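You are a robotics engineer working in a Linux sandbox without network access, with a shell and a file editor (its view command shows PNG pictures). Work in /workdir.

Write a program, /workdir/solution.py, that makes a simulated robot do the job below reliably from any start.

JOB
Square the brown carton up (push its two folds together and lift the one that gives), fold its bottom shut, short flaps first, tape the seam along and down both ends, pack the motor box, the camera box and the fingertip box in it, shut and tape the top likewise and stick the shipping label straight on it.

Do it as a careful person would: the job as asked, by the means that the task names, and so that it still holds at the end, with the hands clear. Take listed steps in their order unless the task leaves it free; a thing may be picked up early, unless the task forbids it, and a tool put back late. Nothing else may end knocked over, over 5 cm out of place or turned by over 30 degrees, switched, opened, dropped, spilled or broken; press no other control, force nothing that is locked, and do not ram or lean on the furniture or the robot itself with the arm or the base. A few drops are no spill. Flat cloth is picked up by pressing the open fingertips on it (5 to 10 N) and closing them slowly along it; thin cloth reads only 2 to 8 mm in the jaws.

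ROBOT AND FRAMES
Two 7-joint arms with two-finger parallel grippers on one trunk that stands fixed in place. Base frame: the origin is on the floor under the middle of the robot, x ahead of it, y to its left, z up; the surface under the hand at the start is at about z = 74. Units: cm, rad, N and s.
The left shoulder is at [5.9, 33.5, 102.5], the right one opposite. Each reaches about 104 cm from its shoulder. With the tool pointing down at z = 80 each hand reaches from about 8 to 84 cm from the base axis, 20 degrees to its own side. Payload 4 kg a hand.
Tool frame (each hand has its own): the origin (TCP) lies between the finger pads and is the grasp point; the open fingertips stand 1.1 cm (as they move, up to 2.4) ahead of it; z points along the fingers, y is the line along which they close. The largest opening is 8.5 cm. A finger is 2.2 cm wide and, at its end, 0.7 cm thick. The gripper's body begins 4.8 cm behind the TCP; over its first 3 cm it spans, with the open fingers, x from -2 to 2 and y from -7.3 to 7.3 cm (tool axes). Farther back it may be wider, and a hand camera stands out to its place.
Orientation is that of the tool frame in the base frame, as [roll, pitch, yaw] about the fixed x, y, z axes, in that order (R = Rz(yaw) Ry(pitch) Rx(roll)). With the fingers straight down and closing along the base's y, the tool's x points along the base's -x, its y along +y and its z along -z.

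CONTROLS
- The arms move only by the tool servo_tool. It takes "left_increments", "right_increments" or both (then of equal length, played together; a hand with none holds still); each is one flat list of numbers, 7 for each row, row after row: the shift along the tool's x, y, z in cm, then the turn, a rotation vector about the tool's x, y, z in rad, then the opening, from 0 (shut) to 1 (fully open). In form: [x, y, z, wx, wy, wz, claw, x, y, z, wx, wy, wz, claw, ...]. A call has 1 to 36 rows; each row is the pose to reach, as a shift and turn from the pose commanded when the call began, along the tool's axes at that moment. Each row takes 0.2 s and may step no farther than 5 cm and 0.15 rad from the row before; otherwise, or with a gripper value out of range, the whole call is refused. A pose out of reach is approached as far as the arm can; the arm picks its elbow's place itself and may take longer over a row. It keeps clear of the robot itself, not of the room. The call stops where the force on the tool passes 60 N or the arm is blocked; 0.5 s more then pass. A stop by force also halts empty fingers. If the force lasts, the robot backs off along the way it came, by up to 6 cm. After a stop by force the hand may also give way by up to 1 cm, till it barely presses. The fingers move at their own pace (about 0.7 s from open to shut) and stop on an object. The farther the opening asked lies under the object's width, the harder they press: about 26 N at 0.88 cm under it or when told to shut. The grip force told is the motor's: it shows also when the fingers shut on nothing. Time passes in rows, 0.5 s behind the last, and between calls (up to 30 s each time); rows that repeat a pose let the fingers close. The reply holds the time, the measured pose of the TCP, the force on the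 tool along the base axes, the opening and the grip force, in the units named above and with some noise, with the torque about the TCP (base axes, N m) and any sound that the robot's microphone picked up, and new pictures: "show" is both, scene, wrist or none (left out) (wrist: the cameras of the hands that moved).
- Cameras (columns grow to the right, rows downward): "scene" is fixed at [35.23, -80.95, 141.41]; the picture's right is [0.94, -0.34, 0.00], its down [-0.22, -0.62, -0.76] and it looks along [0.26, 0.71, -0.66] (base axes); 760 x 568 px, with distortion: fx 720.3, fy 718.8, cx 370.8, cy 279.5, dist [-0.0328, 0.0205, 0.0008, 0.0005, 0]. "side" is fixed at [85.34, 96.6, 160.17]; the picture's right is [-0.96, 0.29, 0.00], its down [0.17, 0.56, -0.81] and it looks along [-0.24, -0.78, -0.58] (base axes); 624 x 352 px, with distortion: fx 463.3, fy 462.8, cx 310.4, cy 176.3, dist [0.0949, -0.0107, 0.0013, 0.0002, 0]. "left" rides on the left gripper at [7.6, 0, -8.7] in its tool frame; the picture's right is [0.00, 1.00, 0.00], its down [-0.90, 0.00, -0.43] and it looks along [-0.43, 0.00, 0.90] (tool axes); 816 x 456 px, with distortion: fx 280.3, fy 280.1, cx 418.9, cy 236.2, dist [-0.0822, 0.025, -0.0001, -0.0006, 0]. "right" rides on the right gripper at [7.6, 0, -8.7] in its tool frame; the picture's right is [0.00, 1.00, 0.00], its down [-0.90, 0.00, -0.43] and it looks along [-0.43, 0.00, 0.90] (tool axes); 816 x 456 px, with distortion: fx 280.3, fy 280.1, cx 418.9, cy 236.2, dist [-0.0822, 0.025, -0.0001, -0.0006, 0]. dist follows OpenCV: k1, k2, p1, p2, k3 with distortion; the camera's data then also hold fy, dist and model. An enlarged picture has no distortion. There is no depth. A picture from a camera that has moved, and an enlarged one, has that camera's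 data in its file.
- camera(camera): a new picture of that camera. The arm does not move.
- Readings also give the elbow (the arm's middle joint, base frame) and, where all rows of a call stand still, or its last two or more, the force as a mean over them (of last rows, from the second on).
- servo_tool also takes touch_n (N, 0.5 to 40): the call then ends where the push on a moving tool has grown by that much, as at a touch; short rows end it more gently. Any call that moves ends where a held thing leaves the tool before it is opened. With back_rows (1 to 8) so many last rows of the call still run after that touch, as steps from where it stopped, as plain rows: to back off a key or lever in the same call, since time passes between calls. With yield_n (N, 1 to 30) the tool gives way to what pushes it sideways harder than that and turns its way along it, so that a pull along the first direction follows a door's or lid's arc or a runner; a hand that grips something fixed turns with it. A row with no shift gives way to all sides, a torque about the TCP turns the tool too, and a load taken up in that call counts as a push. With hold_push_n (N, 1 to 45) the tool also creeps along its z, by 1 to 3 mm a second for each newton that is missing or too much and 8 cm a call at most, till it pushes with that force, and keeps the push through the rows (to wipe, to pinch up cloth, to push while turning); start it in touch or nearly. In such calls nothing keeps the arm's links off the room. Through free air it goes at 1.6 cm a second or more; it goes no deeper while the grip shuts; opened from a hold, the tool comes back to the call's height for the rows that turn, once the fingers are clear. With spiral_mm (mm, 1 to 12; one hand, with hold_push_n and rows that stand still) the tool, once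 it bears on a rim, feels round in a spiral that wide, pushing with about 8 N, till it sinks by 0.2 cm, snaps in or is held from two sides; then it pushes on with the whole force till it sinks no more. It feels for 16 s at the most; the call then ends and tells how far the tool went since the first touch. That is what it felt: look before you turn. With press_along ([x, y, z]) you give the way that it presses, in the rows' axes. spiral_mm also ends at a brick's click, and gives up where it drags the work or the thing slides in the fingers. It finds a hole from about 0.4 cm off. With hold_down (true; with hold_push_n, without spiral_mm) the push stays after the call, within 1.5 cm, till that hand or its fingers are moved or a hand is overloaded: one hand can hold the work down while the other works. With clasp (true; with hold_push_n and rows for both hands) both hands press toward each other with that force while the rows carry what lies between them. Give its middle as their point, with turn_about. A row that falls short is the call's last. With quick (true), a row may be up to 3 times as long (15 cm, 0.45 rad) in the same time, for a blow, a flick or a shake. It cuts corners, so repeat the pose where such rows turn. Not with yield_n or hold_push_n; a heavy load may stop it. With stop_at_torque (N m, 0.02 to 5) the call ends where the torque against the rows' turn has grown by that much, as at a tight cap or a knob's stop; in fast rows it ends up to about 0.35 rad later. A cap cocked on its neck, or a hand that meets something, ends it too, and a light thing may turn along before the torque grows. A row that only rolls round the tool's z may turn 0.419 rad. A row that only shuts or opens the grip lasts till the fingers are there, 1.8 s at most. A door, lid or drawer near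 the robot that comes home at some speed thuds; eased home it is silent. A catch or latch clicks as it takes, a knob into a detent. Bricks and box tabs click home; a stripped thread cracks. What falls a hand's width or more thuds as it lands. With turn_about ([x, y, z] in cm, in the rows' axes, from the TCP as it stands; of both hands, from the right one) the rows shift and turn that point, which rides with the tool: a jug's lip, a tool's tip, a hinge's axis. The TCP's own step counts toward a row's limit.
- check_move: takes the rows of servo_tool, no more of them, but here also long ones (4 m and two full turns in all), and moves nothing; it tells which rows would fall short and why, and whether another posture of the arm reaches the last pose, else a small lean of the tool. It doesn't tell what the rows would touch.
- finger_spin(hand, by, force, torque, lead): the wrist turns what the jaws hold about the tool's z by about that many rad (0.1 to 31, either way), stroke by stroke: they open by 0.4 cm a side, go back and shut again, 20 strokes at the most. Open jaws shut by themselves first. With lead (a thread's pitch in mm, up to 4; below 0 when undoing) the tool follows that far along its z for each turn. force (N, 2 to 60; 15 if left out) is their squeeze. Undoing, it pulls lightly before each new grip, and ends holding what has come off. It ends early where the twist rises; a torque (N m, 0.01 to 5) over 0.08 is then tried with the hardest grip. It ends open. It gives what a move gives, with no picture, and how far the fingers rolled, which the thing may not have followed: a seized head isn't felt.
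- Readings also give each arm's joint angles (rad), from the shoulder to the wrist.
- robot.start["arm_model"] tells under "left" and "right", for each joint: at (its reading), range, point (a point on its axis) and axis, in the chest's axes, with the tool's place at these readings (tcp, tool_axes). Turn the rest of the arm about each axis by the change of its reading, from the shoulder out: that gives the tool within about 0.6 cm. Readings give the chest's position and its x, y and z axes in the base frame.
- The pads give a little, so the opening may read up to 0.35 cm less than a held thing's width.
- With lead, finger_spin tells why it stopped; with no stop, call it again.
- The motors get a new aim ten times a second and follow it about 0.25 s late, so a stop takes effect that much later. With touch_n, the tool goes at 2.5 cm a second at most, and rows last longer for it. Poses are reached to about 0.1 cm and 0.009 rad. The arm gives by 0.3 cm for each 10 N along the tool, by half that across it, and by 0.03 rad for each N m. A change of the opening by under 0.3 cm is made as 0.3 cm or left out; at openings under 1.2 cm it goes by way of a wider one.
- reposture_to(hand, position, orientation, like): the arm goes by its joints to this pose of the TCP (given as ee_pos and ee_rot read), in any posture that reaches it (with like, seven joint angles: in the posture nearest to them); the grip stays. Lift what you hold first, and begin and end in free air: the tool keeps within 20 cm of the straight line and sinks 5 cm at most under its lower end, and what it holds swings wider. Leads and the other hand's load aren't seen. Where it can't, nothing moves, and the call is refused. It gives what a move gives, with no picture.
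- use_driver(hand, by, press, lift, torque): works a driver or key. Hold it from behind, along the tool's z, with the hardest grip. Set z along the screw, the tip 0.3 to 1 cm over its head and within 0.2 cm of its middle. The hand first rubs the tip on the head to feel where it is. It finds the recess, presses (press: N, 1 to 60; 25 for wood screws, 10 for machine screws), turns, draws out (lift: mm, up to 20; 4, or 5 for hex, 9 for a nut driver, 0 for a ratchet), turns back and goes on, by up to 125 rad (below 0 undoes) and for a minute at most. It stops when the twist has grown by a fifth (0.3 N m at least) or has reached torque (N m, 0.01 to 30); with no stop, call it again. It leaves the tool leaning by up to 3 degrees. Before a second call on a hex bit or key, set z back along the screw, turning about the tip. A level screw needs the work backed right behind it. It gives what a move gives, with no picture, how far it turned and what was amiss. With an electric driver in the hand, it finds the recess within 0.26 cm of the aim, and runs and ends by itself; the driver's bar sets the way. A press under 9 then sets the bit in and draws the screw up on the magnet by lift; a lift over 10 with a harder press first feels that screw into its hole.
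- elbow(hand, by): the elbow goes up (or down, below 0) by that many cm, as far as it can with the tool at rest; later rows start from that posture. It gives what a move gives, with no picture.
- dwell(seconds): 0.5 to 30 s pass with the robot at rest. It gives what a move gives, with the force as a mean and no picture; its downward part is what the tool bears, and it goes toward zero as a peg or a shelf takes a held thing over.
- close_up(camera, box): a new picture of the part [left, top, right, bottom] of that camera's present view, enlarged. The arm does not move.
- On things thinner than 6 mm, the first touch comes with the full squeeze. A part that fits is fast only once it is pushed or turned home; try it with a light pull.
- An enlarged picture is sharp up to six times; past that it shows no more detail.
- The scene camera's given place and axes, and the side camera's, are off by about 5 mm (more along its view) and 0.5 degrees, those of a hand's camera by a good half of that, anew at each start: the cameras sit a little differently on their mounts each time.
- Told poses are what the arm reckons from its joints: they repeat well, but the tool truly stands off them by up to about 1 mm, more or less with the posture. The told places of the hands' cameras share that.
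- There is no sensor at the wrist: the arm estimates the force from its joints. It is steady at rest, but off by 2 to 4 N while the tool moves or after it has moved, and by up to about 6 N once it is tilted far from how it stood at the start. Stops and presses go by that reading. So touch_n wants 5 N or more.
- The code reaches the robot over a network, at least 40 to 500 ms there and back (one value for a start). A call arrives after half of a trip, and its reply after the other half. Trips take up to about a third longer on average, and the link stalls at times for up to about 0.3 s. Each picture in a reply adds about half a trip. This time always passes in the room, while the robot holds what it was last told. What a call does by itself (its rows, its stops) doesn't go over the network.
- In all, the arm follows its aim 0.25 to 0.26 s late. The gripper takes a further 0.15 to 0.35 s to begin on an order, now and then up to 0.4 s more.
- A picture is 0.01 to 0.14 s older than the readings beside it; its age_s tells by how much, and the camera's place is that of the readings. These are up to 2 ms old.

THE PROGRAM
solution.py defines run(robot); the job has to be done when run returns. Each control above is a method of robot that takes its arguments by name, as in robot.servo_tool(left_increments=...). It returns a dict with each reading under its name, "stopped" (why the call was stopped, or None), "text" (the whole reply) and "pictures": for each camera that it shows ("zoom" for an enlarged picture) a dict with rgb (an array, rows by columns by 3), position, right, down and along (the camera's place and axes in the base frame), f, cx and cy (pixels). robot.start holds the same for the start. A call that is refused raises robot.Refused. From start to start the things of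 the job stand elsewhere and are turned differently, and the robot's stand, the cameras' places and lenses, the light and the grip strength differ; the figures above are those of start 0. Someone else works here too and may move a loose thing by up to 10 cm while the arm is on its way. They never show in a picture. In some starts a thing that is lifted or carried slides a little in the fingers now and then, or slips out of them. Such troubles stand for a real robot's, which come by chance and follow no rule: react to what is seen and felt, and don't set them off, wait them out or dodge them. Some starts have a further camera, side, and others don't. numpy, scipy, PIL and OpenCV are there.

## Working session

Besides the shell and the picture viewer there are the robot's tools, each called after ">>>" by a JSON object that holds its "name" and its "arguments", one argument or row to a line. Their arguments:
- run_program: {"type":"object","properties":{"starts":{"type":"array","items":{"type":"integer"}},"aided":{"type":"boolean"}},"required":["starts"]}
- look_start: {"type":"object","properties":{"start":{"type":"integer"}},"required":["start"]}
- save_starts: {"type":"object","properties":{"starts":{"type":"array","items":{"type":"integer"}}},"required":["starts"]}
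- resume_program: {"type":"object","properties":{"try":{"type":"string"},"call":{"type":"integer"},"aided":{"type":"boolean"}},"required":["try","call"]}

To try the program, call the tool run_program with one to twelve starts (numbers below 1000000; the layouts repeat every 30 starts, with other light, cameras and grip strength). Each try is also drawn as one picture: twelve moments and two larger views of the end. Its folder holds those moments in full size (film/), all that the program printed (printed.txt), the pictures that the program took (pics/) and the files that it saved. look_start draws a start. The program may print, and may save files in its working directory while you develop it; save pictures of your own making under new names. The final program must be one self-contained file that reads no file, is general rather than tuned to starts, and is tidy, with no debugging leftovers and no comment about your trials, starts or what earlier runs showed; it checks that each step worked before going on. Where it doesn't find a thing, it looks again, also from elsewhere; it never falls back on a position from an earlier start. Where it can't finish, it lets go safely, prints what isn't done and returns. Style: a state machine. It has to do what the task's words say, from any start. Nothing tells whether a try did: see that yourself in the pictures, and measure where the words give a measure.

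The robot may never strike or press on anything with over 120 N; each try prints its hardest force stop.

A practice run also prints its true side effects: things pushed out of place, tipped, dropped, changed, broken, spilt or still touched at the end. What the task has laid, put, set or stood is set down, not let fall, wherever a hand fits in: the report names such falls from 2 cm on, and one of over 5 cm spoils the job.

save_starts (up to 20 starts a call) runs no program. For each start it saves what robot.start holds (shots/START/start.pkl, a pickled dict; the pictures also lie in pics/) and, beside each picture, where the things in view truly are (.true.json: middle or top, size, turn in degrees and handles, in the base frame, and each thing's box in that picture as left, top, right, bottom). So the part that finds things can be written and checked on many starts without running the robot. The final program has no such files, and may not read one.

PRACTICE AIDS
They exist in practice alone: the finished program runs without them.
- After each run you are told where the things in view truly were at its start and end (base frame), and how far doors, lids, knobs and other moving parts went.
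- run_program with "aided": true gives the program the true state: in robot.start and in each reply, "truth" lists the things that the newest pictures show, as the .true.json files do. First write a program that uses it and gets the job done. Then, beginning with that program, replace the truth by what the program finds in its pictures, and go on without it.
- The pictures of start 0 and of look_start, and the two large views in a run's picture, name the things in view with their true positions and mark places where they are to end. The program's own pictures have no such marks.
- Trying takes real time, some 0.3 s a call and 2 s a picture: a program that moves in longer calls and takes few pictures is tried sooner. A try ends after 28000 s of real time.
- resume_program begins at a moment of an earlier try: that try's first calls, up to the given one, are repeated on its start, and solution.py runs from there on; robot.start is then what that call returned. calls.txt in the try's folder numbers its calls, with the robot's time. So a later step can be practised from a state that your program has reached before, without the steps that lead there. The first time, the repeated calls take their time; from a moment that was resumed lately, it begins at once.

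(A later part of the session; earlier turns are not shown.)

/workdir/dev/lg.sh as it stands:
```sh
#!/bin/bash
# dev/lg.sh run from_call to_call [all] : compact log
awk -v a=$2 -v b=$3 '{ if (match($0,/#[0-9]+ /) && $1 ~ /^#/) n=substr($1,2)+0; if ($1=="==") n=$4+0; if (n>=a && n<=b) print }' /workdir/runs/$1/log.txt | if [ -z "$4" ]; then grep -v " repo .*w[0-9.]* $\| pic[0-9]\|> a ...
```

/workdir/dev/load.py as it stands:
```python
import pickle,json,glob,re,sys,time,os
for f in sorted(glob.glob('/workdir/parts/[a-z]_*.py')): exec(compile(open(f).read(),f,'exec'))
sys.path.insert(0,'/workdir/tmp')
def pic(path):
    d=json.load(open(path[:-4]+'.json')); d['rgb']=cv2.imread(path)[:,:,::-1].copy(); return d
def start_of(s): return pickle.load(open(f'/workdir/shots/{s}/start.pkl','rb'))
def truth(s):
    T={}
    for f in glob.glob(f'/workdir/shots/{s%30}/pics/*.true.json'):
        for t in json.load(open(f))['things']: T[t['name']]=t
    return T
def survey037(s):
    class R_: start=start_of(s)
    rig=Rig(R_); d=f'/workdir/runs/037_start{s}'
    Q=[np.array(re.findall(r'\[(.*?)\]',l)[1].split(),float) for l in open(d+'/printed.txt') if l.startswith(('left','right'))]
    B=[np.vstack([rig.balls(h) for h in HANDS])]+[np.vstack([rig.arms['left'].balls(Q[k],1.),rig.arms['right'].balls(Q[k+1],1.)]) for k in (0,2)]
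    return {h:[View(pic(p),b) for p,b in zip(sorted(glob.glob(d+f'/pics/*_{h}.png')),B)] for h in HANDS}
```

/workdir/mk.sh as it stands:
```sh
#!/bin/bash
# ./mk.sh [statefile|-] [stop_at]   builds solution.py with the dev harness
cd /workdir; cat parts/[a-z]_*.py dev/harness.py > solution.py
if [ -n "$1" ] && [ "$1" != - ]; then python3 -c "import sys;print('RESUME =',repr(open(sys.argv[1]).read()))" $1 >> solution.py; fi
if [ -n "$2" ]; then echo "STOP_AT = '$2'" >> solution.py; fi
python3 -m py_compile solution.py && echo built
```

```bash
cd /workdir && for s in 0 7 17 16; do echo "--- $s"; grep -n "> watch" runs/041_start$s/log.txt | sed 's/\.0\b//g; s/, /,/g' | cut -c1-170 | head -14; done
```

```text
--- 0
49:  > watch Carton(51.5 -23.5 -0.2 0 3 0 0 0 0) true ([51.4,-23.7,74.7],0,'bbf:0 btf:0 bw:178 fbf:0 ftf:0 lbf:0 ltf:0 lw:2 rbf:0 rtf:-0 rw:2')
71:  > watch Carton(51.6 -25.2 0 0 30.4 0 0 0 0) true ([51.6,-25.2,78.9],1,'bbf:0 btf:0 bw:150 fbf:0 lbf:0 ltf:0 lw:30 rbf:0 rtf:-0 rw:30')
95:  > watch Carton(52.3 -19.2 -1.8 0 29.4 0 0 0 0) true ([52.2,-19.2,78.8],-1,'bbf:0 btf:0 bw:151 fbf:0 lbf:0 ltf:0 lw:29 rbf:-0 rtf:-0 rw:29')
119:  > watch Carton(52.8 -9.5 6 0 49.5 0 0 0 0) true ([52.7,-9.5,81.3],6,'bbf:0 btf:-1 bw:130 fbf:-0 lbf:1 ltf:1 lw:50 rbf:-0 rtf:-0 rw:50')
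143:  > watch Carton(52.9 -4.7 0 0 90 0 0 0 0) true ([52.9,-4.6,83.4],0,'bbf:-1 btf:-8 bw:90 fbf:-0 ftf:0 lbf:1 ltf:13 lw:90 rbf:-1 rtf:-0 rw:90')
169:  > watch Carton(50.2 -18.1 16.2 90 90 0 0 0 0) true ([50,-18,88.2],16,'bbf:-1 btf:-8 bw:90 fbf:0 ftf:0 lbf:1 ltf:13 lw:90 rbf:-1 rtf:-0 rw:90')
174:  > watch Carton(50.2 -18.1 16 90 90 1.2 0 0 0) true ([50,-18,88.2],16,'bbf:-1 bw:90 fbf:0 ftf:0 lbf:1 ltf:13 lw:90 rbf:-1 rtf:-0 rw:90')
193:  > watch Carton(50.4 -18.7 16 90 90 93.6 0 0 0) true ([50.2,-18.4,88.2],16,'bbf:-1 btf:-8 bw:91 fbf:0 ftf:0 lbf:96 ltf:13 lw:89 rbf:91 rtf:-0 rw:89')
215:  > watch Carton(50.4 -18.6 15 90 90 93.6 49.8 50.7 0) true ([50.3,-18.5,88.2],15,'bbf:50 btf:-9 bw:90 fbf:50 ftf:1 lbf:95 ltf:13 lw:90 rbf:91 rtf:-0 rw:90')
300:  > watch Carton(50.2 -18.7 15.4 90 90 90 90 84.4 0) true ([50.2,-18.6,88.2],16,'bbf:90 bw:91 fbf:90 ftf:1 lbf:95 ltf:13 lw:89 rbf:94 rtf:-0 rw:89')
325:  > watch Carton(50.2 -18.6 15.1 90 90 0 0 0 1) true ([50.2,-18.6,88.2],16,'bbf:90 bw:91 fbf:90 ftf:1 lbf:95 ltf:13 lw:89 rbf:94 rtf:-0 rw:89')
348:  > watch Carton(48.1 -18.2 16.2 0 90 0 0 0 1) true ([47.9,-18.1,83.4],16,'bbf:90 btf:-8 bw:91 fbf:90 lbf:94 ltf:13 lw:89 rbf:93 rtf:-0 rw:89')
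374:  > watch Carton(49.4 -18.3 17.8 -90 90 0 0 0 1) true ([50,-18,79.2],16,'bbf:90 btf:-8 bw:91 fbf:90 ftf:1 lbf:93 ltf:13 lw:89 rbf:92 rtf:-0 rw:89')
422:  > watch Carton(49.3 -18.3 18.1 -90 90 0 0 0 1) true ([50,-18,79.2],16,'bbf:90 btf:-8 bw:91 ftf:1 lbf:90 ltf:13 lw:89 rbf:91 rtf:-0 rw:89')
--- 7
49:  > watch Carton(53.7 -29.3 0 0 3 0 0 0 0) true ([53.6,-29.5,74.7],0,'bbf:0 btf:0 bw:178 fbf:0 ftf:0 lbf:0 ltf:0 lw:2 rbf:0 rtf:0 rw:2')
70:  > watch Carton(53.7 -28.1 -0.5 0 29.8 0 0 0 0) true ([53.7,-28.1,79],-1,'bbf:0 btf:0 bw:150 fbf:0 lbf:0 ltf:0 lw:30 rbf:0 rtf:0 rw:30')
94:  > watch Carton(54.4 -22 0 0 28.5 0 0 0 0) true ([54.4,-22,78.8],0,'bbf:0 btf:0 bw:151 fbf:0 lbf:0 ltf:0 lw:29 rbf:0 rtf:0 rw:29')
117:  > watch Carton(55.3 -12.5 -8.2 0 89.1 0 0 0 0) true ([55.4,-12.5,83.4],-9,'bbf:0 btf:-1 bw:91 fbf:-0 ftf:0 lbf:1 ltf:1 lw:89 rbf:-1 rtf:0 rw:89')
141:  > watch Carton(54.1 -16 16.5 90 89.1 0 0 0 0) true ([54.1,-16,88.2],16,'bbf:0 btf:0 bw:90 fbf:0 ftf:0 lbf:1 ltf:1 lw:90 rbf:-1 rtf:0 rw:90')
147:  > watch Carton(54.2 -16 17 90 89.1 0.2 0 0 0) true ([54.1,-16,88.2],16,'bbf:0 bw:90 fbf:0 ftf:0 lbf:1 ltf:1 lw:90 rbf:-1 rtf:0 rw:90')
166:  > watch Carton(54.2 -15.9 16.6 90 89.1 93.1 0 0 0) true ([54,-15.9,88.2],16,'bbf:0 btf:-0 bw:91 fbf:0 ftf:1 lbf:92 ltf:1 lw:89 rbf:95 rtf:0 rw:89')
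188:  > watch Carton(54.2 -15.9 13.1 90 89.1 93.1 51.6 49.1 0) true ([54.2,-15.9,88.2],13,'bbf:50 btf:-0 bw:91 fbf:50 ftf:1 lbf:92 ltf:1 lw:89 rbf:95 rtf:0 rw:89')
211:  > watch Carton(53.9 -16.1 15.9 90 89.1 93.1 51.6 49.1 0) true ([53.9,-16.1,88.2],16,'bbf:50 btf:0 bw:89 fbf:50 ftf:1 lbf:92 ltf:1 lw:91 rbf:94 rtf:0 rw:91')
289:  > watch Carton(54.1 -16.1 16.9 90 89.1 90 90 90 0) true ([54,-16.2,88.2],17,'bbf:90 bw:90 fbf:90 ftf:0 lbf:92 ltf:1 lw:90 rbf:94 rtf:0 rw:90')
314:  > watch Carton(54.1 -16.1 17 90 89.1 0 0 0 1) true ([54,-16.2,88.2],17,'bbf:90 bw:90 fbf:90 ftf:0 lbf:92 ltf:1 lw:90 rbf:94 rtf:0 rw:90')
336:  > watch Carton(50.2 -22 15.5 0 89.1 0 0 0 1) true ([50.1,-22,83.4],15,'bbf:90 btf:1 bw:90 fbf:90 ftf:1 lbf:92 ltf:1 lw:90 rbf:92 rtf:0 rw:90')
358:  > watch Carton(54.3 -16.1 15.8 -90 89.1 0 0 0 1) true ([54.2,-16.1,79.2],16,'bbf:90 btf:1 bw:90 fbf:90 ftf:1 lbf:91 ltf:1 lw:90 rbf:92 rtf:0 rw:90')
396:  > watch Carton(54.3 -16.2 16 -90 89.1 0 0 0 1) true ([54.2,-16.1,79.2],16,'bbf:90 btf:1 bw:90 fbf:90 ftf:1 lbf:90 ltf:1 lw:90 rbf:91 rtf:0 rw:90')
--- 17
51:  > watch Carton(47.4 -29.6 -0.2 0 31.1 0 0 0 0) true ([47.4,-29.6,79.1],0,'bbf:0 btf:0 bw:149 fbf:0 lbf:0 ltf:0 lw:31 rbf:-0 rtf:-0 rw:31')
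75:  > watch Carton(48.2 -23.2 -2.4 0 30.2 0 0 0 0) true ([48.3,-23.2,79],-2,'bbf:0 btf:0 bw:150 fbf:0 lbf:0 ltf:0 lw:30 rbf:-0 rtf:-0 rw:30')
99:  > watch Carton(49 -17.4 -2.4 0 30.4 0 0 0 0) true ([49,-17.3,79],-2,'bbf:0 btf:0 bw:150 fbf:0 lbf:0 ltf:0 lw:30 rbf:-0 rtf:-0 rw:30')
122:  > watch Carton(51.8 -14.4 -28.1 0 83.6 0 0 0 0) true ([51.8,-14.2,83.4],-28,'bbf:1 btf:-0 bw:96 fbf:1 lbf:1 ltf:1 lw:84 rbf:-3 rtf:-1 rw:84')
147:  > watch Carton(53.1 -13.3 -25.1 0 93 0 0 0 0) true ([53.1,-13.2,83.4],-26,'bbf:0 btf:-0 bw:87 fbf:0 ftf:1 lbf:1 ltf:1 lw:93 rbf:-3 rtf:-1 rw:93')
169:  > watch Carton(48 -19.1 6.9 0 93 0 0 0 0) true ([48,-20,83.4],8,'bbf:0 btf:-0 bw:96 fbf:0 ftf:1 lbf:1 ltf:1 lw:84 rbf:-3 rtf:-1 rw:84')
195:  > watch Carton(48 -20.2 15.8 90 93 0 0 0 0) true ([48,-20,88.2],16,'bbf:0 btf:0 bw:90 fbf:0 ftf:1 lbf:1 ltf:1 lw:90 rbf:-3 rtf:-1 rw:90')
202:  > watch Carton(48 -20.2 15.5 90 93 -0.5 0 0 0) true ([48,-20,88.2],16,'bbf:0 bw:90 fbf:0 ftf:1 lbf:1 ltf:1 lw:90 rbf:-3 rtf:-1 rw:90')
221:  > watch Carton(48.1 -20.2 15.5 90 93 93.1 0 0 0) true ([48,-19.9,88.2],15,'bbf:0 btf:0 bw:91 fbf:0 ftf:1 lbf:93 ltf:1 lw:89 rbf:96 rtf:-1 rw:89')
242:  > watch Carton(48 -20.2 13.5 90 93 93.1 47.7 48.8 0) true ([48,-20,88.2],14,'bbf:50 btf:-0 bw:91 fbf:50 ftf:1 lbf:93 ltf:1 lw:89 rbf:96 rtf:-1 rw:89')
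331:  > watch Carton(48 -20.1 13.8 90 93 90 87.2 90 0) true ([48,-20,88.2],14,'bbf:90 bw:91 fbf:90 ftf:1 lbf:93 ltf:1 lw:89 rbf:95 rtf:-1 rw:89')
356:  > watch Carton(48 -20.1 13.8 90 93 0 0 0 1) true ([48,-20,88.2],14,'bbf:90 bw:91 fbf:90 ftf:1 lbf:93 ltf:1 lw:89 rbf:95 rtf:-1 rw:89')
382:  > watch Carton(51.9 -18.7 16.1 -90 93 0 0 0 1) true ([47.8,-20,83.4],16,'bbf:90 btf:1 bw:91 fbf:90 ftf:1 lbf:92 ltf:1 lw:89 rbf:93 rtf:-1 rw:89')
424:  > watch Carton(36.8 -24.9 25.6 -90 93 0 0 0 1) true ([32.6,-26.6,83.4],27,'bbf:90 btf:23 bw:91 ftf:1 lbf:92 ltf:1 lw:89 rbf:92 rtf:-1 rw:89')
--- 16
50:  > watch Carton(42.5 -24.6 0.2 0 3 0 0 0 0) true ([42.4,-24.7,74.7],0,'bbf:0 btf:0 bw:178 lbf:0 ltf:0 lw:2 rbf:0 rtf:0 rw:2')
72:  > watch Carton(42.4 -23.5 0.5 0 29.2 0 0 0 0) true ([42.4,-23.4,78.8],0,'bbf:0 btf:0 bw:151 fbf:0 lbf:0 ltf:0 lw:29 rbf:0 rtf:0 rw:29')
84:  > watch Carton(42.4 -23.5 0.5 0 29.2 0 0 0 0) true ([42.4,-23.4,78.8],0,'bbf:0 btf:0 bw:151 fbf:0 ftf:0 lbf:0 ltf:0 lw:29 rbf:0 rtf:0 rw:29')
96:  > watch Carton(42.4 -23.5 0.4 0 29.2 0 0 0 0) true ([42.4,-23.4,78.8],0,'bbf:0 btf:0 bw:151 fbf:0 ftf:0 lbf:0 ltf:0 lw:29 rbf:0 rtf:0 rw:29')
108:  > watch Carton(42.4 -23.5 0.5 0 29.4 0 0 0 0) true ([42.4,-23.4,78.8],0,'bbf:0 btf:0 bw:151 fbf:0 ftf:0 lbf:0 ltf:0 lw:29 rbf:0 rtf:0 rw:29')
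133:  > watch Carton(42.5 -18.8 0.5 0 28.9 0 0 0 0) true ([42.6,-18.6,78.8],1,'bbf:0 btf:0 bw:151 fbf:0 lbf:0 ltf:0 lw:29 rbf:0 rtf:0 rw:29')
156:  > watch Carton(42.7 -9.1 1.5 0 72.9 0 0 0 0) true ([42.8,-9,83.1],1,'bbf:0 btf:-1 bw:106 fbf:-0 lbf:1 ltf:7 lw:74 rbf:0 rtf:0 rw:74')
```

```bash
cd /workdir && dev/lg.sh 041_start0 39 111
```

```text
  #39 135s open_up:17 S l[51.6,-3.7,90.6] F[-0,-0,1] w0.00 r[51.4,-46.9,97.8] F[0,2,-0] w0.00 
== square  call 39  t 135  cpu 31
  > watch Carton(51.6 -25.2 0 0 30.4 0 0 0 0) true ([51.6,-25.2,78.9],1,'bbf:0 btf:0 bw:150 fbf:0 lbf:0 ltf:0 lw:30 rbf:0 rtf:-0 rw:30')
  > plan left #0 cost 1.4
  > plan right #4 cost 0.7
  #47 152s square:9 S l[30.1,-16.4,90] F[-0,1,2] w0.00 r[49.1,-48.1,92.9] F[-1,1,0] w0.00 
  #50 154s square:10 S l[34.4,-18,78.8] F[-1,-0,-1] w0.00 r[49.1,-48.1,82.8] F[-1,-0,2] w0.00 
  #51 156s square:11 S l[36.4,-18.8,76.5] F[-9,5,12] w0.00 r[49.1,-48,82.9] F[-2,0,2] w0.00 
  #52 163s square:12 S l[36.5,-18.8,76.5] F[-8,4,11] w0.00 r[49,-18.7,87] F[-1,-0,-0] w0.00 
  #53 169s square:13 dwel 
  #54 172s square:14 S l[36.5,-18.8,76.5] F[-8,4,12] w0.00 r[49,-33.8,91.7] F[-2,0,0] w0.00 
  #55 174s square:16 S l[30,-16.4,89.9] F[-0,2,1] w0.00 r[49.1,-33.8,101.6] F[-1,-1,-1] w0.00 
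== square  call 55  t 174  cpu 34
  > watch Carton(52.3 -19.2 -1.8 0 29.4 0 0 0 0) true ([52.2,-19.2,78.8],-1,'bbf:0 btf:0 bw:151 fbf:0 lbf:0 ltf:0 lw:29 rbf:-0 rtf:-0 rw:29')
  > plan left #0 cost 1.4
  > plan right #0 cost 0.1
  #65 199s square:9 S l[31,-9.7,90] F[-1,1,2] w0.00 r[51.6,-42.2,92.6] F[-0,0,1] w0.00 
  #68 201s square:10 S l[35.2,-11.3,78.7] F[-4,2,1] w0.00 r[51.6,-42.1,82.6] F[0,1,1] w0.00 
  #69 203s square:11 S l[37.4,-12.3,76.5] F[-7,3,13] w0.00 r[51.5,-42.1,82.6] F[0,1,2] w0.00 
  #70 210s square:12 S l[37.4,-12.3,76.5] F[-7,3,13] w0.00 r[52.3,-12.7,87.1] F[-3,-5,5] w0.00 
  #71 216s square:13 dwel 
  #72 219s square:14 S l[37.4,-12.3,76.5] F[-7,3,13] w0.00 r[51.9,-27.7,91.6] F[-0,1,-1] w0.00 
  #73 221s square:16 S l[31,-9.7,90] F[0,2,-0] w0.00 r[51.9,-27.7,101.6] F[0,1,-0] w0.00 
== square  call 73  t 221  cpu 37
  > watch Carton(52.8 -9.5 6 0 49.5 0 0 0 0) true ([52.7,-9.5,81.3],6,'bbf:0 btf:-1 bw:130 fbf:-0 lbf:1 ltf:1 lw:50 rbf:-0 rtf:-0 rw:50')
  > plan left #0 cost 1.2
  > plan right #0 cost 0.1
  #83 246s square:9 S l[30.7,-4.9,89.9] F[0,0,1] w0.00 r[55,-30.2,97.7] F[-1,0,-0] w0.00 
  #86 248s square:10 S l[35,-5.9,78.7] F[-2,2,2] w0.00 r[54.9,-30.3,87.6] F[0,1,2] w0.00 
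  #87 250s square:11 S l[37.3,-6.6,76.5] F[-8,2,12] w0.00 r[54.9,-30.3,87.7] F[-0,0,2] w0.00 
  #88 256s square:12 S l[37.4,-6.6,76.5] F[-6,2,11] w0.00 r[52.6,-6.3,88.4] F[-6,-23,25] w0.00 
  #89 262s square:13 dwel 
  #90 265s square:14 S l[37.4,-6.6,76.5] F[-6,2,12] w0.00 r[53.8,-19.9,91.7] F[1,2,-1] w0.00 
  #91 267s square:16 S l[30.6,-4.8,90] F[-1,0,1] w0.00 r[53.8,-19.9,101.6] F[-2,0,-2] w0.00 
== square  call 91  t 267  cpu 40
  > watch Carton(52.9 -4.7 0 0 90 0 0 0 0) true ([52.9,-4.6,83.4],0,'bbf:-1 btf:-8 bw:90 fbf:-0 ftf:0 lbf:1 ltf:13 lw:90 rbf:-1 rtf:-0 rw:90')
== turn  call 97  t 277  cpu 40
  > station Carton(50 -18 16 90 90 0 0 0 0)
  > plan left #22 cost 0.5
  > plan right #2 cost 1.7
  #102 316s carry:2 S l[52.7,12.2,96.8] F[-2,2,2] w4.24 r[52.6,-21.6,96.5] F[-1,0,-2] w4.24 
  #105 318s carry:3 S l[52.8,11.7,83.7] F[-2,1,4] w4.24 r[52.6,-21,83.4] F[0,1,-2] w4.24 
  #106 320s carry:4 S l[52.9,9.1,83.7] F[-2,13,4] w4.32 r[52.8,-18.4,83.4] F[-0,-12,1] w4.28 
  #107 326s carry:6 S l[46.6,-4.8,89] F[-4,15,4] w4.32 r[54,-31.3,89.1] F[4,-12,0] w4.28 
  #108 327s carry:7 S l[46.6,-4.8,88.3] F[-5,15,8] w4.36 r[53.9,-31.3,88.5] F[1,-14,5] w4.32 
  #109 328s carry:8 S l[46.2,-3.4,88.3] F[-2,0,4] w4.24 r[54.3,-32.5,88.4] F[-2,2,-0] w4.24 STOP row 4 (left hand): the held thing left the tool; the commanded pose is now the measured one
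  #110 329s carry:8 S l[45.7,-2.2,88.4] F[-1,-0,4] w4.24 r[54.6,-33.7,88.5] F[-0,1,0] w4.24 
  #111 330s carry:9 S l[45.5,-1.7,101.4] F[-2,2,4] w4.24 r[54.7,-34.2,101.6] F[-0,-0,0] w4.24 
== turn  call 111  t 330  cpu 59
```

```bash
cd /workdir && ls runs/041_start7 | grep state | tr '\n' ' '; dev/lg.sh 041_start7 236 300 | tail -32; cat tmp/ed.py; cat dev/mock.py | head -120
```

```text
state_000_survey.txt state_015_place_flat.txt state_024_place_flat.txt state_028_open_up.txt state_038_square.txt state_054_square.txt state_072_square.txt state_077_turn.txt state_089_turn.txt state_093_fold_short.txt state_105_fold_short.txt state_109_fold_bottom.txt state_118_fold_bottom.txt state_124_fetch_gun.txt state_149_tape.txt state_182_return_gun.txt state_193_check_tape.txt state_201_turn.txt state_216_turn.txt state_231_turn.txt state_235_pack.txt state_245_stow.txt state_255_pack.txt state_273_stow.txt state_283_pack.txt state_291_pack.txt state_299_pack.txt state_307_pack.txt   > lies_inside motor box True Place(57 -12 20) true ([57.3,-11.8,76.7],16)
== pack  call 255  t 680  cpu 102
  > watch Carton(54.3 -16.2 16 -90 89.1 0 0 0 1) true ([54.2,-16.1,79.2],16,'bbf:90 btf:1 bw:90 fbf:90 ftf:1 lbf:90 ltf:1 lw:90 rbf:91 rtf:0 rw:90')
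  > see camera box True Place(54.8 18.6 120) true ([54.7,18.5,75.7],121)
  > plan right #13 cost 0.8
  #267 705s pick:2 S r[54.8,18.5,91.1] F[2,0,0] w6.84 
  #268 706s pick:3 S r[54.8,18.5,84.2] F[1,1,-0] w6.84 
  > see camera box True Place(54.8 18.4 120.6) true ([54.7,18.5,75.7],121)
  #270 708s pick:7 S r[54.8,18.5,81.4] F[1,-0,1] w6.84 
  #271 712s pick:8 S r[54.8,18.4,77.2] F[1,-1,1] w6.84 
  #272 713s pick:9 S r[54.7,18.4,77.2] F[1,-0,0] w5.00 
  #273 715s pick:13 S r[54.8,18.4,91.2] F[-1,-0,-1] w5.00 
== stow  call 273  t 715  cpu 105
  > plan right #0 cost 3.8
  #279 726s set_down:3 S r[49.2,-14.1,79.2] F[1,0,0] w5.00 
  #280 728s set_down:6 S r[49.2,-14.1,78] F[-1,0,1] w5.00 STOP row 4 (right hand): the force on the tool changed by as much as was asked; the commanded pose now lies on the row's line,as far along as 
  #281 729s set_down:9 S r[49.2,-14.1,78] F[-1,0,0] w5.92 
  #282 732s set_down:12 S r[49.3,-14.3,99.4] F[0,-0,-0] w5.92 
  > lies_inside camera box True Place(49.5 -14 20) true ([49.2,-14.2,76.5],-164)
== pack  call 283  t 732  cpu 105
  > watch Carton(54.4 -16.2 16.2 -90 89.1 0 0 0 1) true ([54.2,-16.1,79.2],16,'bbf:90 btf:1 bw:90 fbf:90 ftf:1 lbf:90 ltf:1 lw:90 rbf:90 rtf:0 rw:90')
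  > see fingertip box True Place(62.9 5.8 92.6) true ([62.8,5.7,75.5],92)
pack: no hand can take the fingertip box
  #290 750s back_off:8 S l[62.2,6.1,111] F[1,-2,-1] w5.44 
  #291 751s back_off:8 S r[54.5,-32.2,110.8] F[1,1,-1] w5.92 
== pack  call 291  t 751  cpu 108
  > watch Carton(54.3 -16.2 16 -90 89.1 0 0 0 1) true ([54.2,-16.1,79.2],16,'bbf:90 btf:1 bw:90 ftf:1 lbf:90 ltf:1 lw:90 rbf:90 rtf:0 rw:90')
  > see fingertip box True Place(62.9 5.8 92.2) true ([62.8,5.7,75.5],92)
pack: no hand can take the fingertip box
  #298 765s back_off:8 S l[62.1,6.1,111] F[2,-0,0] w5.44 
  #299 766s back_off:8 S r[54.7,-32.3,110.8] F[2,1,-1] w5.92 
== pack  call 299  t 766  cpu 112
import glob
def sub(old,new,count=1):
    hits=[f for f in glob.glob('/workdir/parts/[a-z]_*.py') if old in open(f).read()]
    assert len(hits)==1,(len(hits),old[:80]); s=open(hits[0]).read(); assert s.count(old)==count,(s.count(old),old[:80])
    open(hits[0],'w').write(s.replace(old,new))
def redef(name,new):
    """replace a def (top-level or method) by new text"""
    import re
    for f in glob.glob('/workdir/parts/[a-z]_*.py'):
        L=open(f).read().split('\n'); idx=[i for i,l in enumerate(L) if re.match(r'( {4})?def %s\('%name,l) and (l.startswith(' ')==new.startswith(' ') or not new)]
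        if not idx: continue
        assert len(idx)==1,(name,idx); i=idx[0]; ind=len(L[i])-len(L[i].lstrip()); j=i+1
        while j<len(L) and (not L[j].strip() or len(L[j])-len(L[j].lstrip())>ind): j+=1
        if new:
            while not L[j-1].strip(): j-=1
        L[i:j]=new.rstrip('\n').split('\n') if new else []; open(f,'w').write('\n'.join(L)); return
    raise KeyError(name)
# kinematic mock: plans everything on a layout, believing every step
exec(open('/workdir/dev/load.py').read())
import traceback
class Refused(Exception): pass
class Mock:
    Refused=Refused
    def __init__(s,start):
        s.start=start; s.arms={h:Arm(start['arm_model'][h],np.array(start['chest position']),np.array(start['chest axes'])) for h in HANDS}
        s.q={h:np.array(start[h+'_joint angles']) for h in HANDS}; s.w={h:8.5 for h in HANDS}; s.cmd={h:s.fk(h) for h in HANDS}; s.t=0; s.calls=0; s.job=None; s.least=(99,)
    def fk(s,h):
        p,R,_,_=s.arms[h].forward(s.q[h][None]); return p[0],R[0]
    def reply(s):
        r={'stopped':None,'text':'','clock':s.t}; s.calls+=1
        for h in HANDS:
            p,R=s.fk(h); r.update({h+'_ee_pos':p,h+'_ee_rot':Rotation.from_matrix(R).as_euler('xyz'),h+'_force':np.zeros(3),h+'_gripper_width':s.w[h],h+'_joint angles':s.q[h]})
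        return r
    def servo_tool(s,left_increments=None,right_increments=None,**k):
        for h,inc in (('left',left_increments),('right',right_increments)):
            if inc is None: continue
            rows=np.array(inc).reshape(-1,7); p0,R0=s.cmd[h]; assert len(rows)<=36
            if np.linalg.norm(np.diff(np.vstack([np.zeros(3),rows[:,:3]]),axis=0),axis=1).max()>5: raise Refused('step')
            for r in rows:
                p,R=p0+R0@r[:3],R0@Rotation.from_rotvec(r[3:6]).as_matrix()
                s.q[h]=s.arms[h].solve(p[None],R[None],s.q[h][None],2)[0][0]
            s.q[h]=s.arms[h].solve(p[None],R[None],s.q[h][None],2)[0][0]
            s.cmd[h]=p,R; s.w[h]=max(r[6]*8.5,s.job.jaw(h))
        s.t+=.8+.2*len(rows); return s.reply()
    def dwell(s,seconds): s.t+=seconds; return s.reply()
    def reposture_to(s,hand,position,orientation,like):
        s.t+=1.3+np.abs(np.array(like)-s.q[hand]).max()/.45; s.q[hand]=np.array(like); s.cmd[hand]=s.fk(hand); return s.reply()
def layout(s):
    T=truth(s); P={}
    mt=next((T['masking tape']['centre'] for _ in [0] if 'masking tape' in T),None)
    if mt is None:
        mt={0:(63.5,32),1:(48.5,22),5:(48.5,17),14:(58.5,22),23:(68.5,22),19:(53.5,32)}[s%30]
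    for n in BOXES: P[n]=Place(*T[n]['centre'][:2],T[n]['yaw'])
    L=T['shipping label']; P['label']=P['feeder']=Place(*L['centre'][:2],L['yaw']+90)
    P['gun']=Place(mt[0]-7.6,mt[1]-86.6,10); P['tape roll']=Place(*mt[:2],0)
    C=T['brown carton']; yaw=C['yaw']+90; c=np.array(C['centre'])-yawed(yaw)[:,1]*9.1
    return P,Carton(c[0],c[1],yaw,0,FLAT,0,0,0,False),mt
class MockJob(Job):
    def __init__(s,robot,seed,verbose):
        super().__init__(robot); s.seed=seed; robot.job=s; s.log=[]; s.verbose=verbose; s.state=None; s.want=None
    def jaw(s,h):
        n=s.held.get(h) or (s.want if s.want and s.want[0]==h else (0,None))[1]
        return {None:0,'gun':2,'label':.04,**{k:v[1] for k,v in BOXES.items()}}[n]
    def survey(s):
        global from_above,search
        s.places,s.carton,mt=layout(s.seed); g=s.places['gun']; rg=np.random.default_rng(s.seed)
        front=g.x-22; leaflet=Place(g.x+19.3+(0 if s.seed<30 else rg.uniform(0,5)),g.y+31.6+(0 if s.seed<30 else rg.uniform(-8,8)),0)
        while s.carton.gaps([s.carton[:3]],bench_of(front,leaflet).blocks)[0][0]<.3: leaflet=leaflet._replace(x=leaflet.x+.5)
        s.bench=bench_of(front,leaflet)
        s.rig.play({h:[above(s.rig.aim[h],max(0,107-s.rig.aim[h].p[2]))] for h in HANDS})
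        return 'place_flat'
    def snap(s,*a,**k): return None
    def watch(s,*g,**k):
        s.look({h:sights(s.carton.centre,s.carton.yaw+SIDE[h]*105,52,42) for h in HANDS if h not in s.held}); return []
    def confirm(s,*h): pass
    def see(s,n,v): return True
    def measure_grip(s): return True
    def lies_inside(s,n,v): s.packed[n]=s.places.pop(n); return True
    def pick(s,h,n,*a):
        s.want=(h,n); super().pick(h,n,*a); s.want=None
    def fetch_gun(s):
        s.want=('right','gun'); r=super().fetch_gun(); s.want=None; return r
    def take_label(s):
        s.want=('left','label'); r=super().take_label(); s.want=None; return r
tape_shows=lambda *a:True
label_on=lambda v,c:Place(0,0,c.yaw+90)
def instrument(job):
    begin=job.rig.begin; travel=job.rig.travel
    def tr(hand,plan,blocks):
        if len(plan.path)>1:
            st=[f.name for f in traceback.extract_stack() if f.name in Job.__dict__ and f.name not in('run','start','carry','pick')]
            job.log.append('%s.%s%d:%.1f'%(st[-1],hand[0],plan.index,plan.cost))
        return travel(hand,plan,blocks)
    job.rig.travel=tr
    st=job.station
    def station(roll,*w):
        n=len(_N); c=st(roll,*w); job.log.append('@%d(%.0f,%.0f,%.0f)%s'%(roll,c.x,c.y,c.yaw,[round(float(x)) if x<99 else 99 for x in _N[n:]])); return c
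    job.station=station
_N=[]; _co=cost_of
def cost_of(*p):
    _N.append(_co(*p)); return _N[-1]
_rate=Rig.rate
def rate_why(rig,hand,options,blocks,load=NO_LOAD,beside=None,tried=24):
    P=_rate(rig,hand,options,blocks,load,beside,tried)
    who=[f.name for f in traceback.extract_stack() if f.name in Job.__dict__][-1:]
    W=os.environ.get('WHY')
    if W and who and who[0] in W.split(',') and (not P or P[0].cost>float(os.environ.get('WLIM',5))):
        arm=rig.arms[hand]; dense=[path[:1]+[pose for a,b in zip(path,path[1:]) for pose in between(a,b,3)] for _,path in options]
        p,R,op=(np.array([[pose[f] for pose in path] for path in dense],float) for f in range(3))
        index,Q=arm.follow(p,R,np.arange(len(options)),rig.posture(hand))
        reach=np.linalg.norm(p-R[...,2]*31-arm.shoulder,axis=-1)
        if not len(index): print('   why',who,hand,'no IK; reach',reach.min(1).max().round(),reach.max(1).min().round()); return P
        B=arm.balls(Q,op[index],load); g=rig.room(hand,B,blocks); gb=np.min([gap_to_balls(B[:,k],beside) for k in range(0,B.shape[1],3)],0)-.3 if beside is not None else np.full(len(g),99)
        k=(crowding(np.minimum(g.min(1),gb),3)+arm.strain(Q).max(1)).argmin(); st=g[k].argmin()
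        G=np.array([gap_to_blocks(B[k,st][:,None],[b]) for b in blocks]); bi,ba=np.unravel_index(G.argmin(),G.shape)
        print('   why',who,hand,'cost',P and round(P[0].cost,1),'opt',index[k],'gap %.1f step %.1f'%(g[k,st],st/3),'block %.1f'%G.min(),blocks[bi].centre.round(),(2*blocks[bi].half).round(),'ball',ba,B[k,st,ba].round(),'beside %.1f strain %.1f'%(gb[k],arm.strain(Q[k]).max()),'reach %.0f-%.0f'%(reach[index[k]].min(),reach[index[k]].max()), Q[k][arm.strain(Q[k]).argmax()].round(1))
    return P
Rig.rate=rate_why
_pair=Rig.pair
def pair_why(plans):
    try: return _pair(plans)
    except Trouble: b=None
    who=[f.name for f in traceback.extract_stack() if f.name in Job.__dict__][-1:]
    if b is None and who[0] in os.environ.get('WHY','').split(',') and all(plans.values()):
        g,l,r=max(((gap_to_balls(l.balls,r.balls).min(),l,r) for l,r in product(*(varied(plans[h]) for h in HANDS))),key=lambda t:t[0])
        k=gap_to_balls(l.balls,r.balls).argmin(); d=np.linalg.norm(l.balls[k,:,None,:3]-r.balls[k,None,:,:3],axis=-1)-l.balls[k,:,None,3]-r.balls[k,None,:,3]
        i,j=np.unravel_index(d.argmin(),d.shape); print('   pair',who,'gap %.1f step %.1f'%(g,k/3),'opts',l.index,r.index,'costs %.1f %.1f'%(l.cost,r.cost),'balls',i,j,l.balls[k,i].round())
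    raise Trouble('pair')
Rig.pair=staticmethod(pair_why)
if __name__=='__main__':
    lim=float(os.environ.get('LIM',0))
    for seed in map(int,sys.argv[1:]):
        t=time.time(); m=Mock(start_of(seed%30)); job=MockJob(m,seed,0); instrument(job); print('==',seed,end=' ')
        job.troubles=type('T',(Counter,),{'__missing__':lambda s,k:9})()
        if os.environ.get('STOP'): setattr(job,os.environ['STOP'],lambda:None)
        job.run()
        print('  ',' '.join(l for l in job.log if l[0]=='@' or float(l.split(':')[1])>lim)); print('   sim %.0f s, %d calls, cpu %.0f'%(m.t,m.calls,time.time()-t),flush=True)
```

```bash
cd /workdir && sed "s/'state': 'pack'/'state': 'fold_short'/" runs/041_start7/state_283_pack.txt > tmp/st.txt && grep -c "'state': 'fold_short'" tmp/st.txt && ./mk.sh tmp/st.txt
```

```text
1
built
```

>>> {"name": "resume_program", "arguments": {
  "try": "041_start7",
  "call": 283,
  "aided": true
}}

```text
start 7: the program ran to its end; ended at 1207 s after 193 calls; force stops 0; side effects: none; picture: runs/042_start7/film.png
truly, at the start (base frame, cm): brown carton middle [62.0, -17.2, 74.2], turned -109.0 degrees; motor box middle [51.1, 2.2, 76.0], turned -108.0 degrees; brown carton inside top [57.8, -15.7, 83.4], turned -109.0 degrees; camera box middle [54.7, 18.5, 75.7], turned 121.0 degrees; fingertip box middle [62.1, 2.8, 75.5], turned 98.0 degrees; shipping label middle [70.5, 7.3, 81.5], turned -83.0 degrees; brown carton back bottom flap middle [46.8, -31.2, 75.2], turned to 0.0 degrees (shut 90.0, open 0.0); brown carton left bottom flap middle [53.8, -12.3, 74.9], turned to 0.0 degrees (shut 90.0, open 0.0); brown carton front bottom flap middle [52.8, -14.0, 74.2], turned to 0.0 degrees (shut 90.0,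 open 0.0); brown carton right bottom flap middle [46.6, -33.1, 74.5], turned to -0.0 degrees (shut 90.0, open 0.0); brown carton back wall middle [56.0, -34.4, 75.2], turned to 178.0 degrees (shut 90.0, open 0.0); brown carton left wall middle [62.6, -15.4, 74.9], turned to 2.0 degrees (shut 90.0, open 0.0); brown carton right wall middle [55.3, -36.2, 74.5], turned to 2.0 degrees (shut 90.0, open 0.0); masking tape middle [68.5, 27.0, 75.2], turned -90.0 degrees; brown carton back top flap middle [65.1, -37.6, 75.2], turned to 0.0 degrees (shut 90.0, open 0.0)
truly, at the end (base frame, cm): brown carton middle [62.7, -21.0, 79.2], turned -73.0 degrees; motor box middle [56.9, -19.3, 76.7], turned 18.0 degrees; brown carton inside top [53.9, -23.8, 74.8], turned -73.0 degrees; camera box middle [48.8, -21.9, 76.5], turned -162.0 degrees; fingertip box middle [62.8, 5.7, 75.5], turned 92.0 degrees; shipping label middle [57.2, -22.4, 84.5], turned -163.0 degrees; brown carton right top flap middle [55.8, -30.0, 83.9], turned to 89.8 degrees (shut 90.0, open 0.0); brown carton back top flap middle [49.4, -25.0, 84.3], turned to 90.1 degrees (shut 90.0, open 0.0); brown carton right wall middle [57.1, -34.4, 79.2], turned to 90.4 degrees (shut 90.0, open 0.0); brown carton back wall middle [44.9, -26.4, 79.2], turned to 89.6 degrees (shut 90.0, open 0.0); brown carton front top flap middle [58.3, -22.4, 84.3], turned to 90.1 degrees (shut 90.0, open 0.0); brown carton left top flap middle [51.9, -17.5, 83.9], turned to 89.8 degrees (shut 90.0, open 0.0); red tape gun middle [60.5, -60.1, 76.9], turned 11.0 degrees; brown carton back bottom flap middle [49.3, -25.0, 74.2], turned to 90.0 degrees (shut 90.0, open 0.0)
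truly, parts that move: brown carton back bottom flap turns from 90 (shut) to 0 (open) degrees: 0 at the start, 0 to 90.4 on the way, 90 at the end; brown carton left bottom flap turns from 90 (shut) to 0 (open) degrees: 0 at the start, 0 to 158.3 on the way, 89.7 at the end; brown carton front bottom flap turns from 90 (shut) to 0 (open) degrees: 0 at the start, 0 to 90.5 on the way, 90 at the end; brown carton right bottom flap turns from 90 (shut) to 0 (open) degrees: -0 at the start, -1.5 to 161.3 on the way, 89.9 at the end; brown carton back wall turns from 90 (shut) to 0 (open) degrees: 178 at the start, 45 to 178 on the way, 89.6 at the end; brown carton left wall turns from 90 (shut) to 0 (open) degrees: 2 at the start, 2 to 135 on the way, 90.4 at the end; brown carton right wall turns from 90 (shut) to 0 (open) degrees: 2 at the start, 2 to 135 on the way, 90.4 at the end; brown carton back top flap turns from 90 (shut) to 0 (open) degrees: 0 at the start, -3.5 to 90.4 on the way, 90.1 at the end
tape: the right hand fell short
Not done: pack the fingertip box.
```

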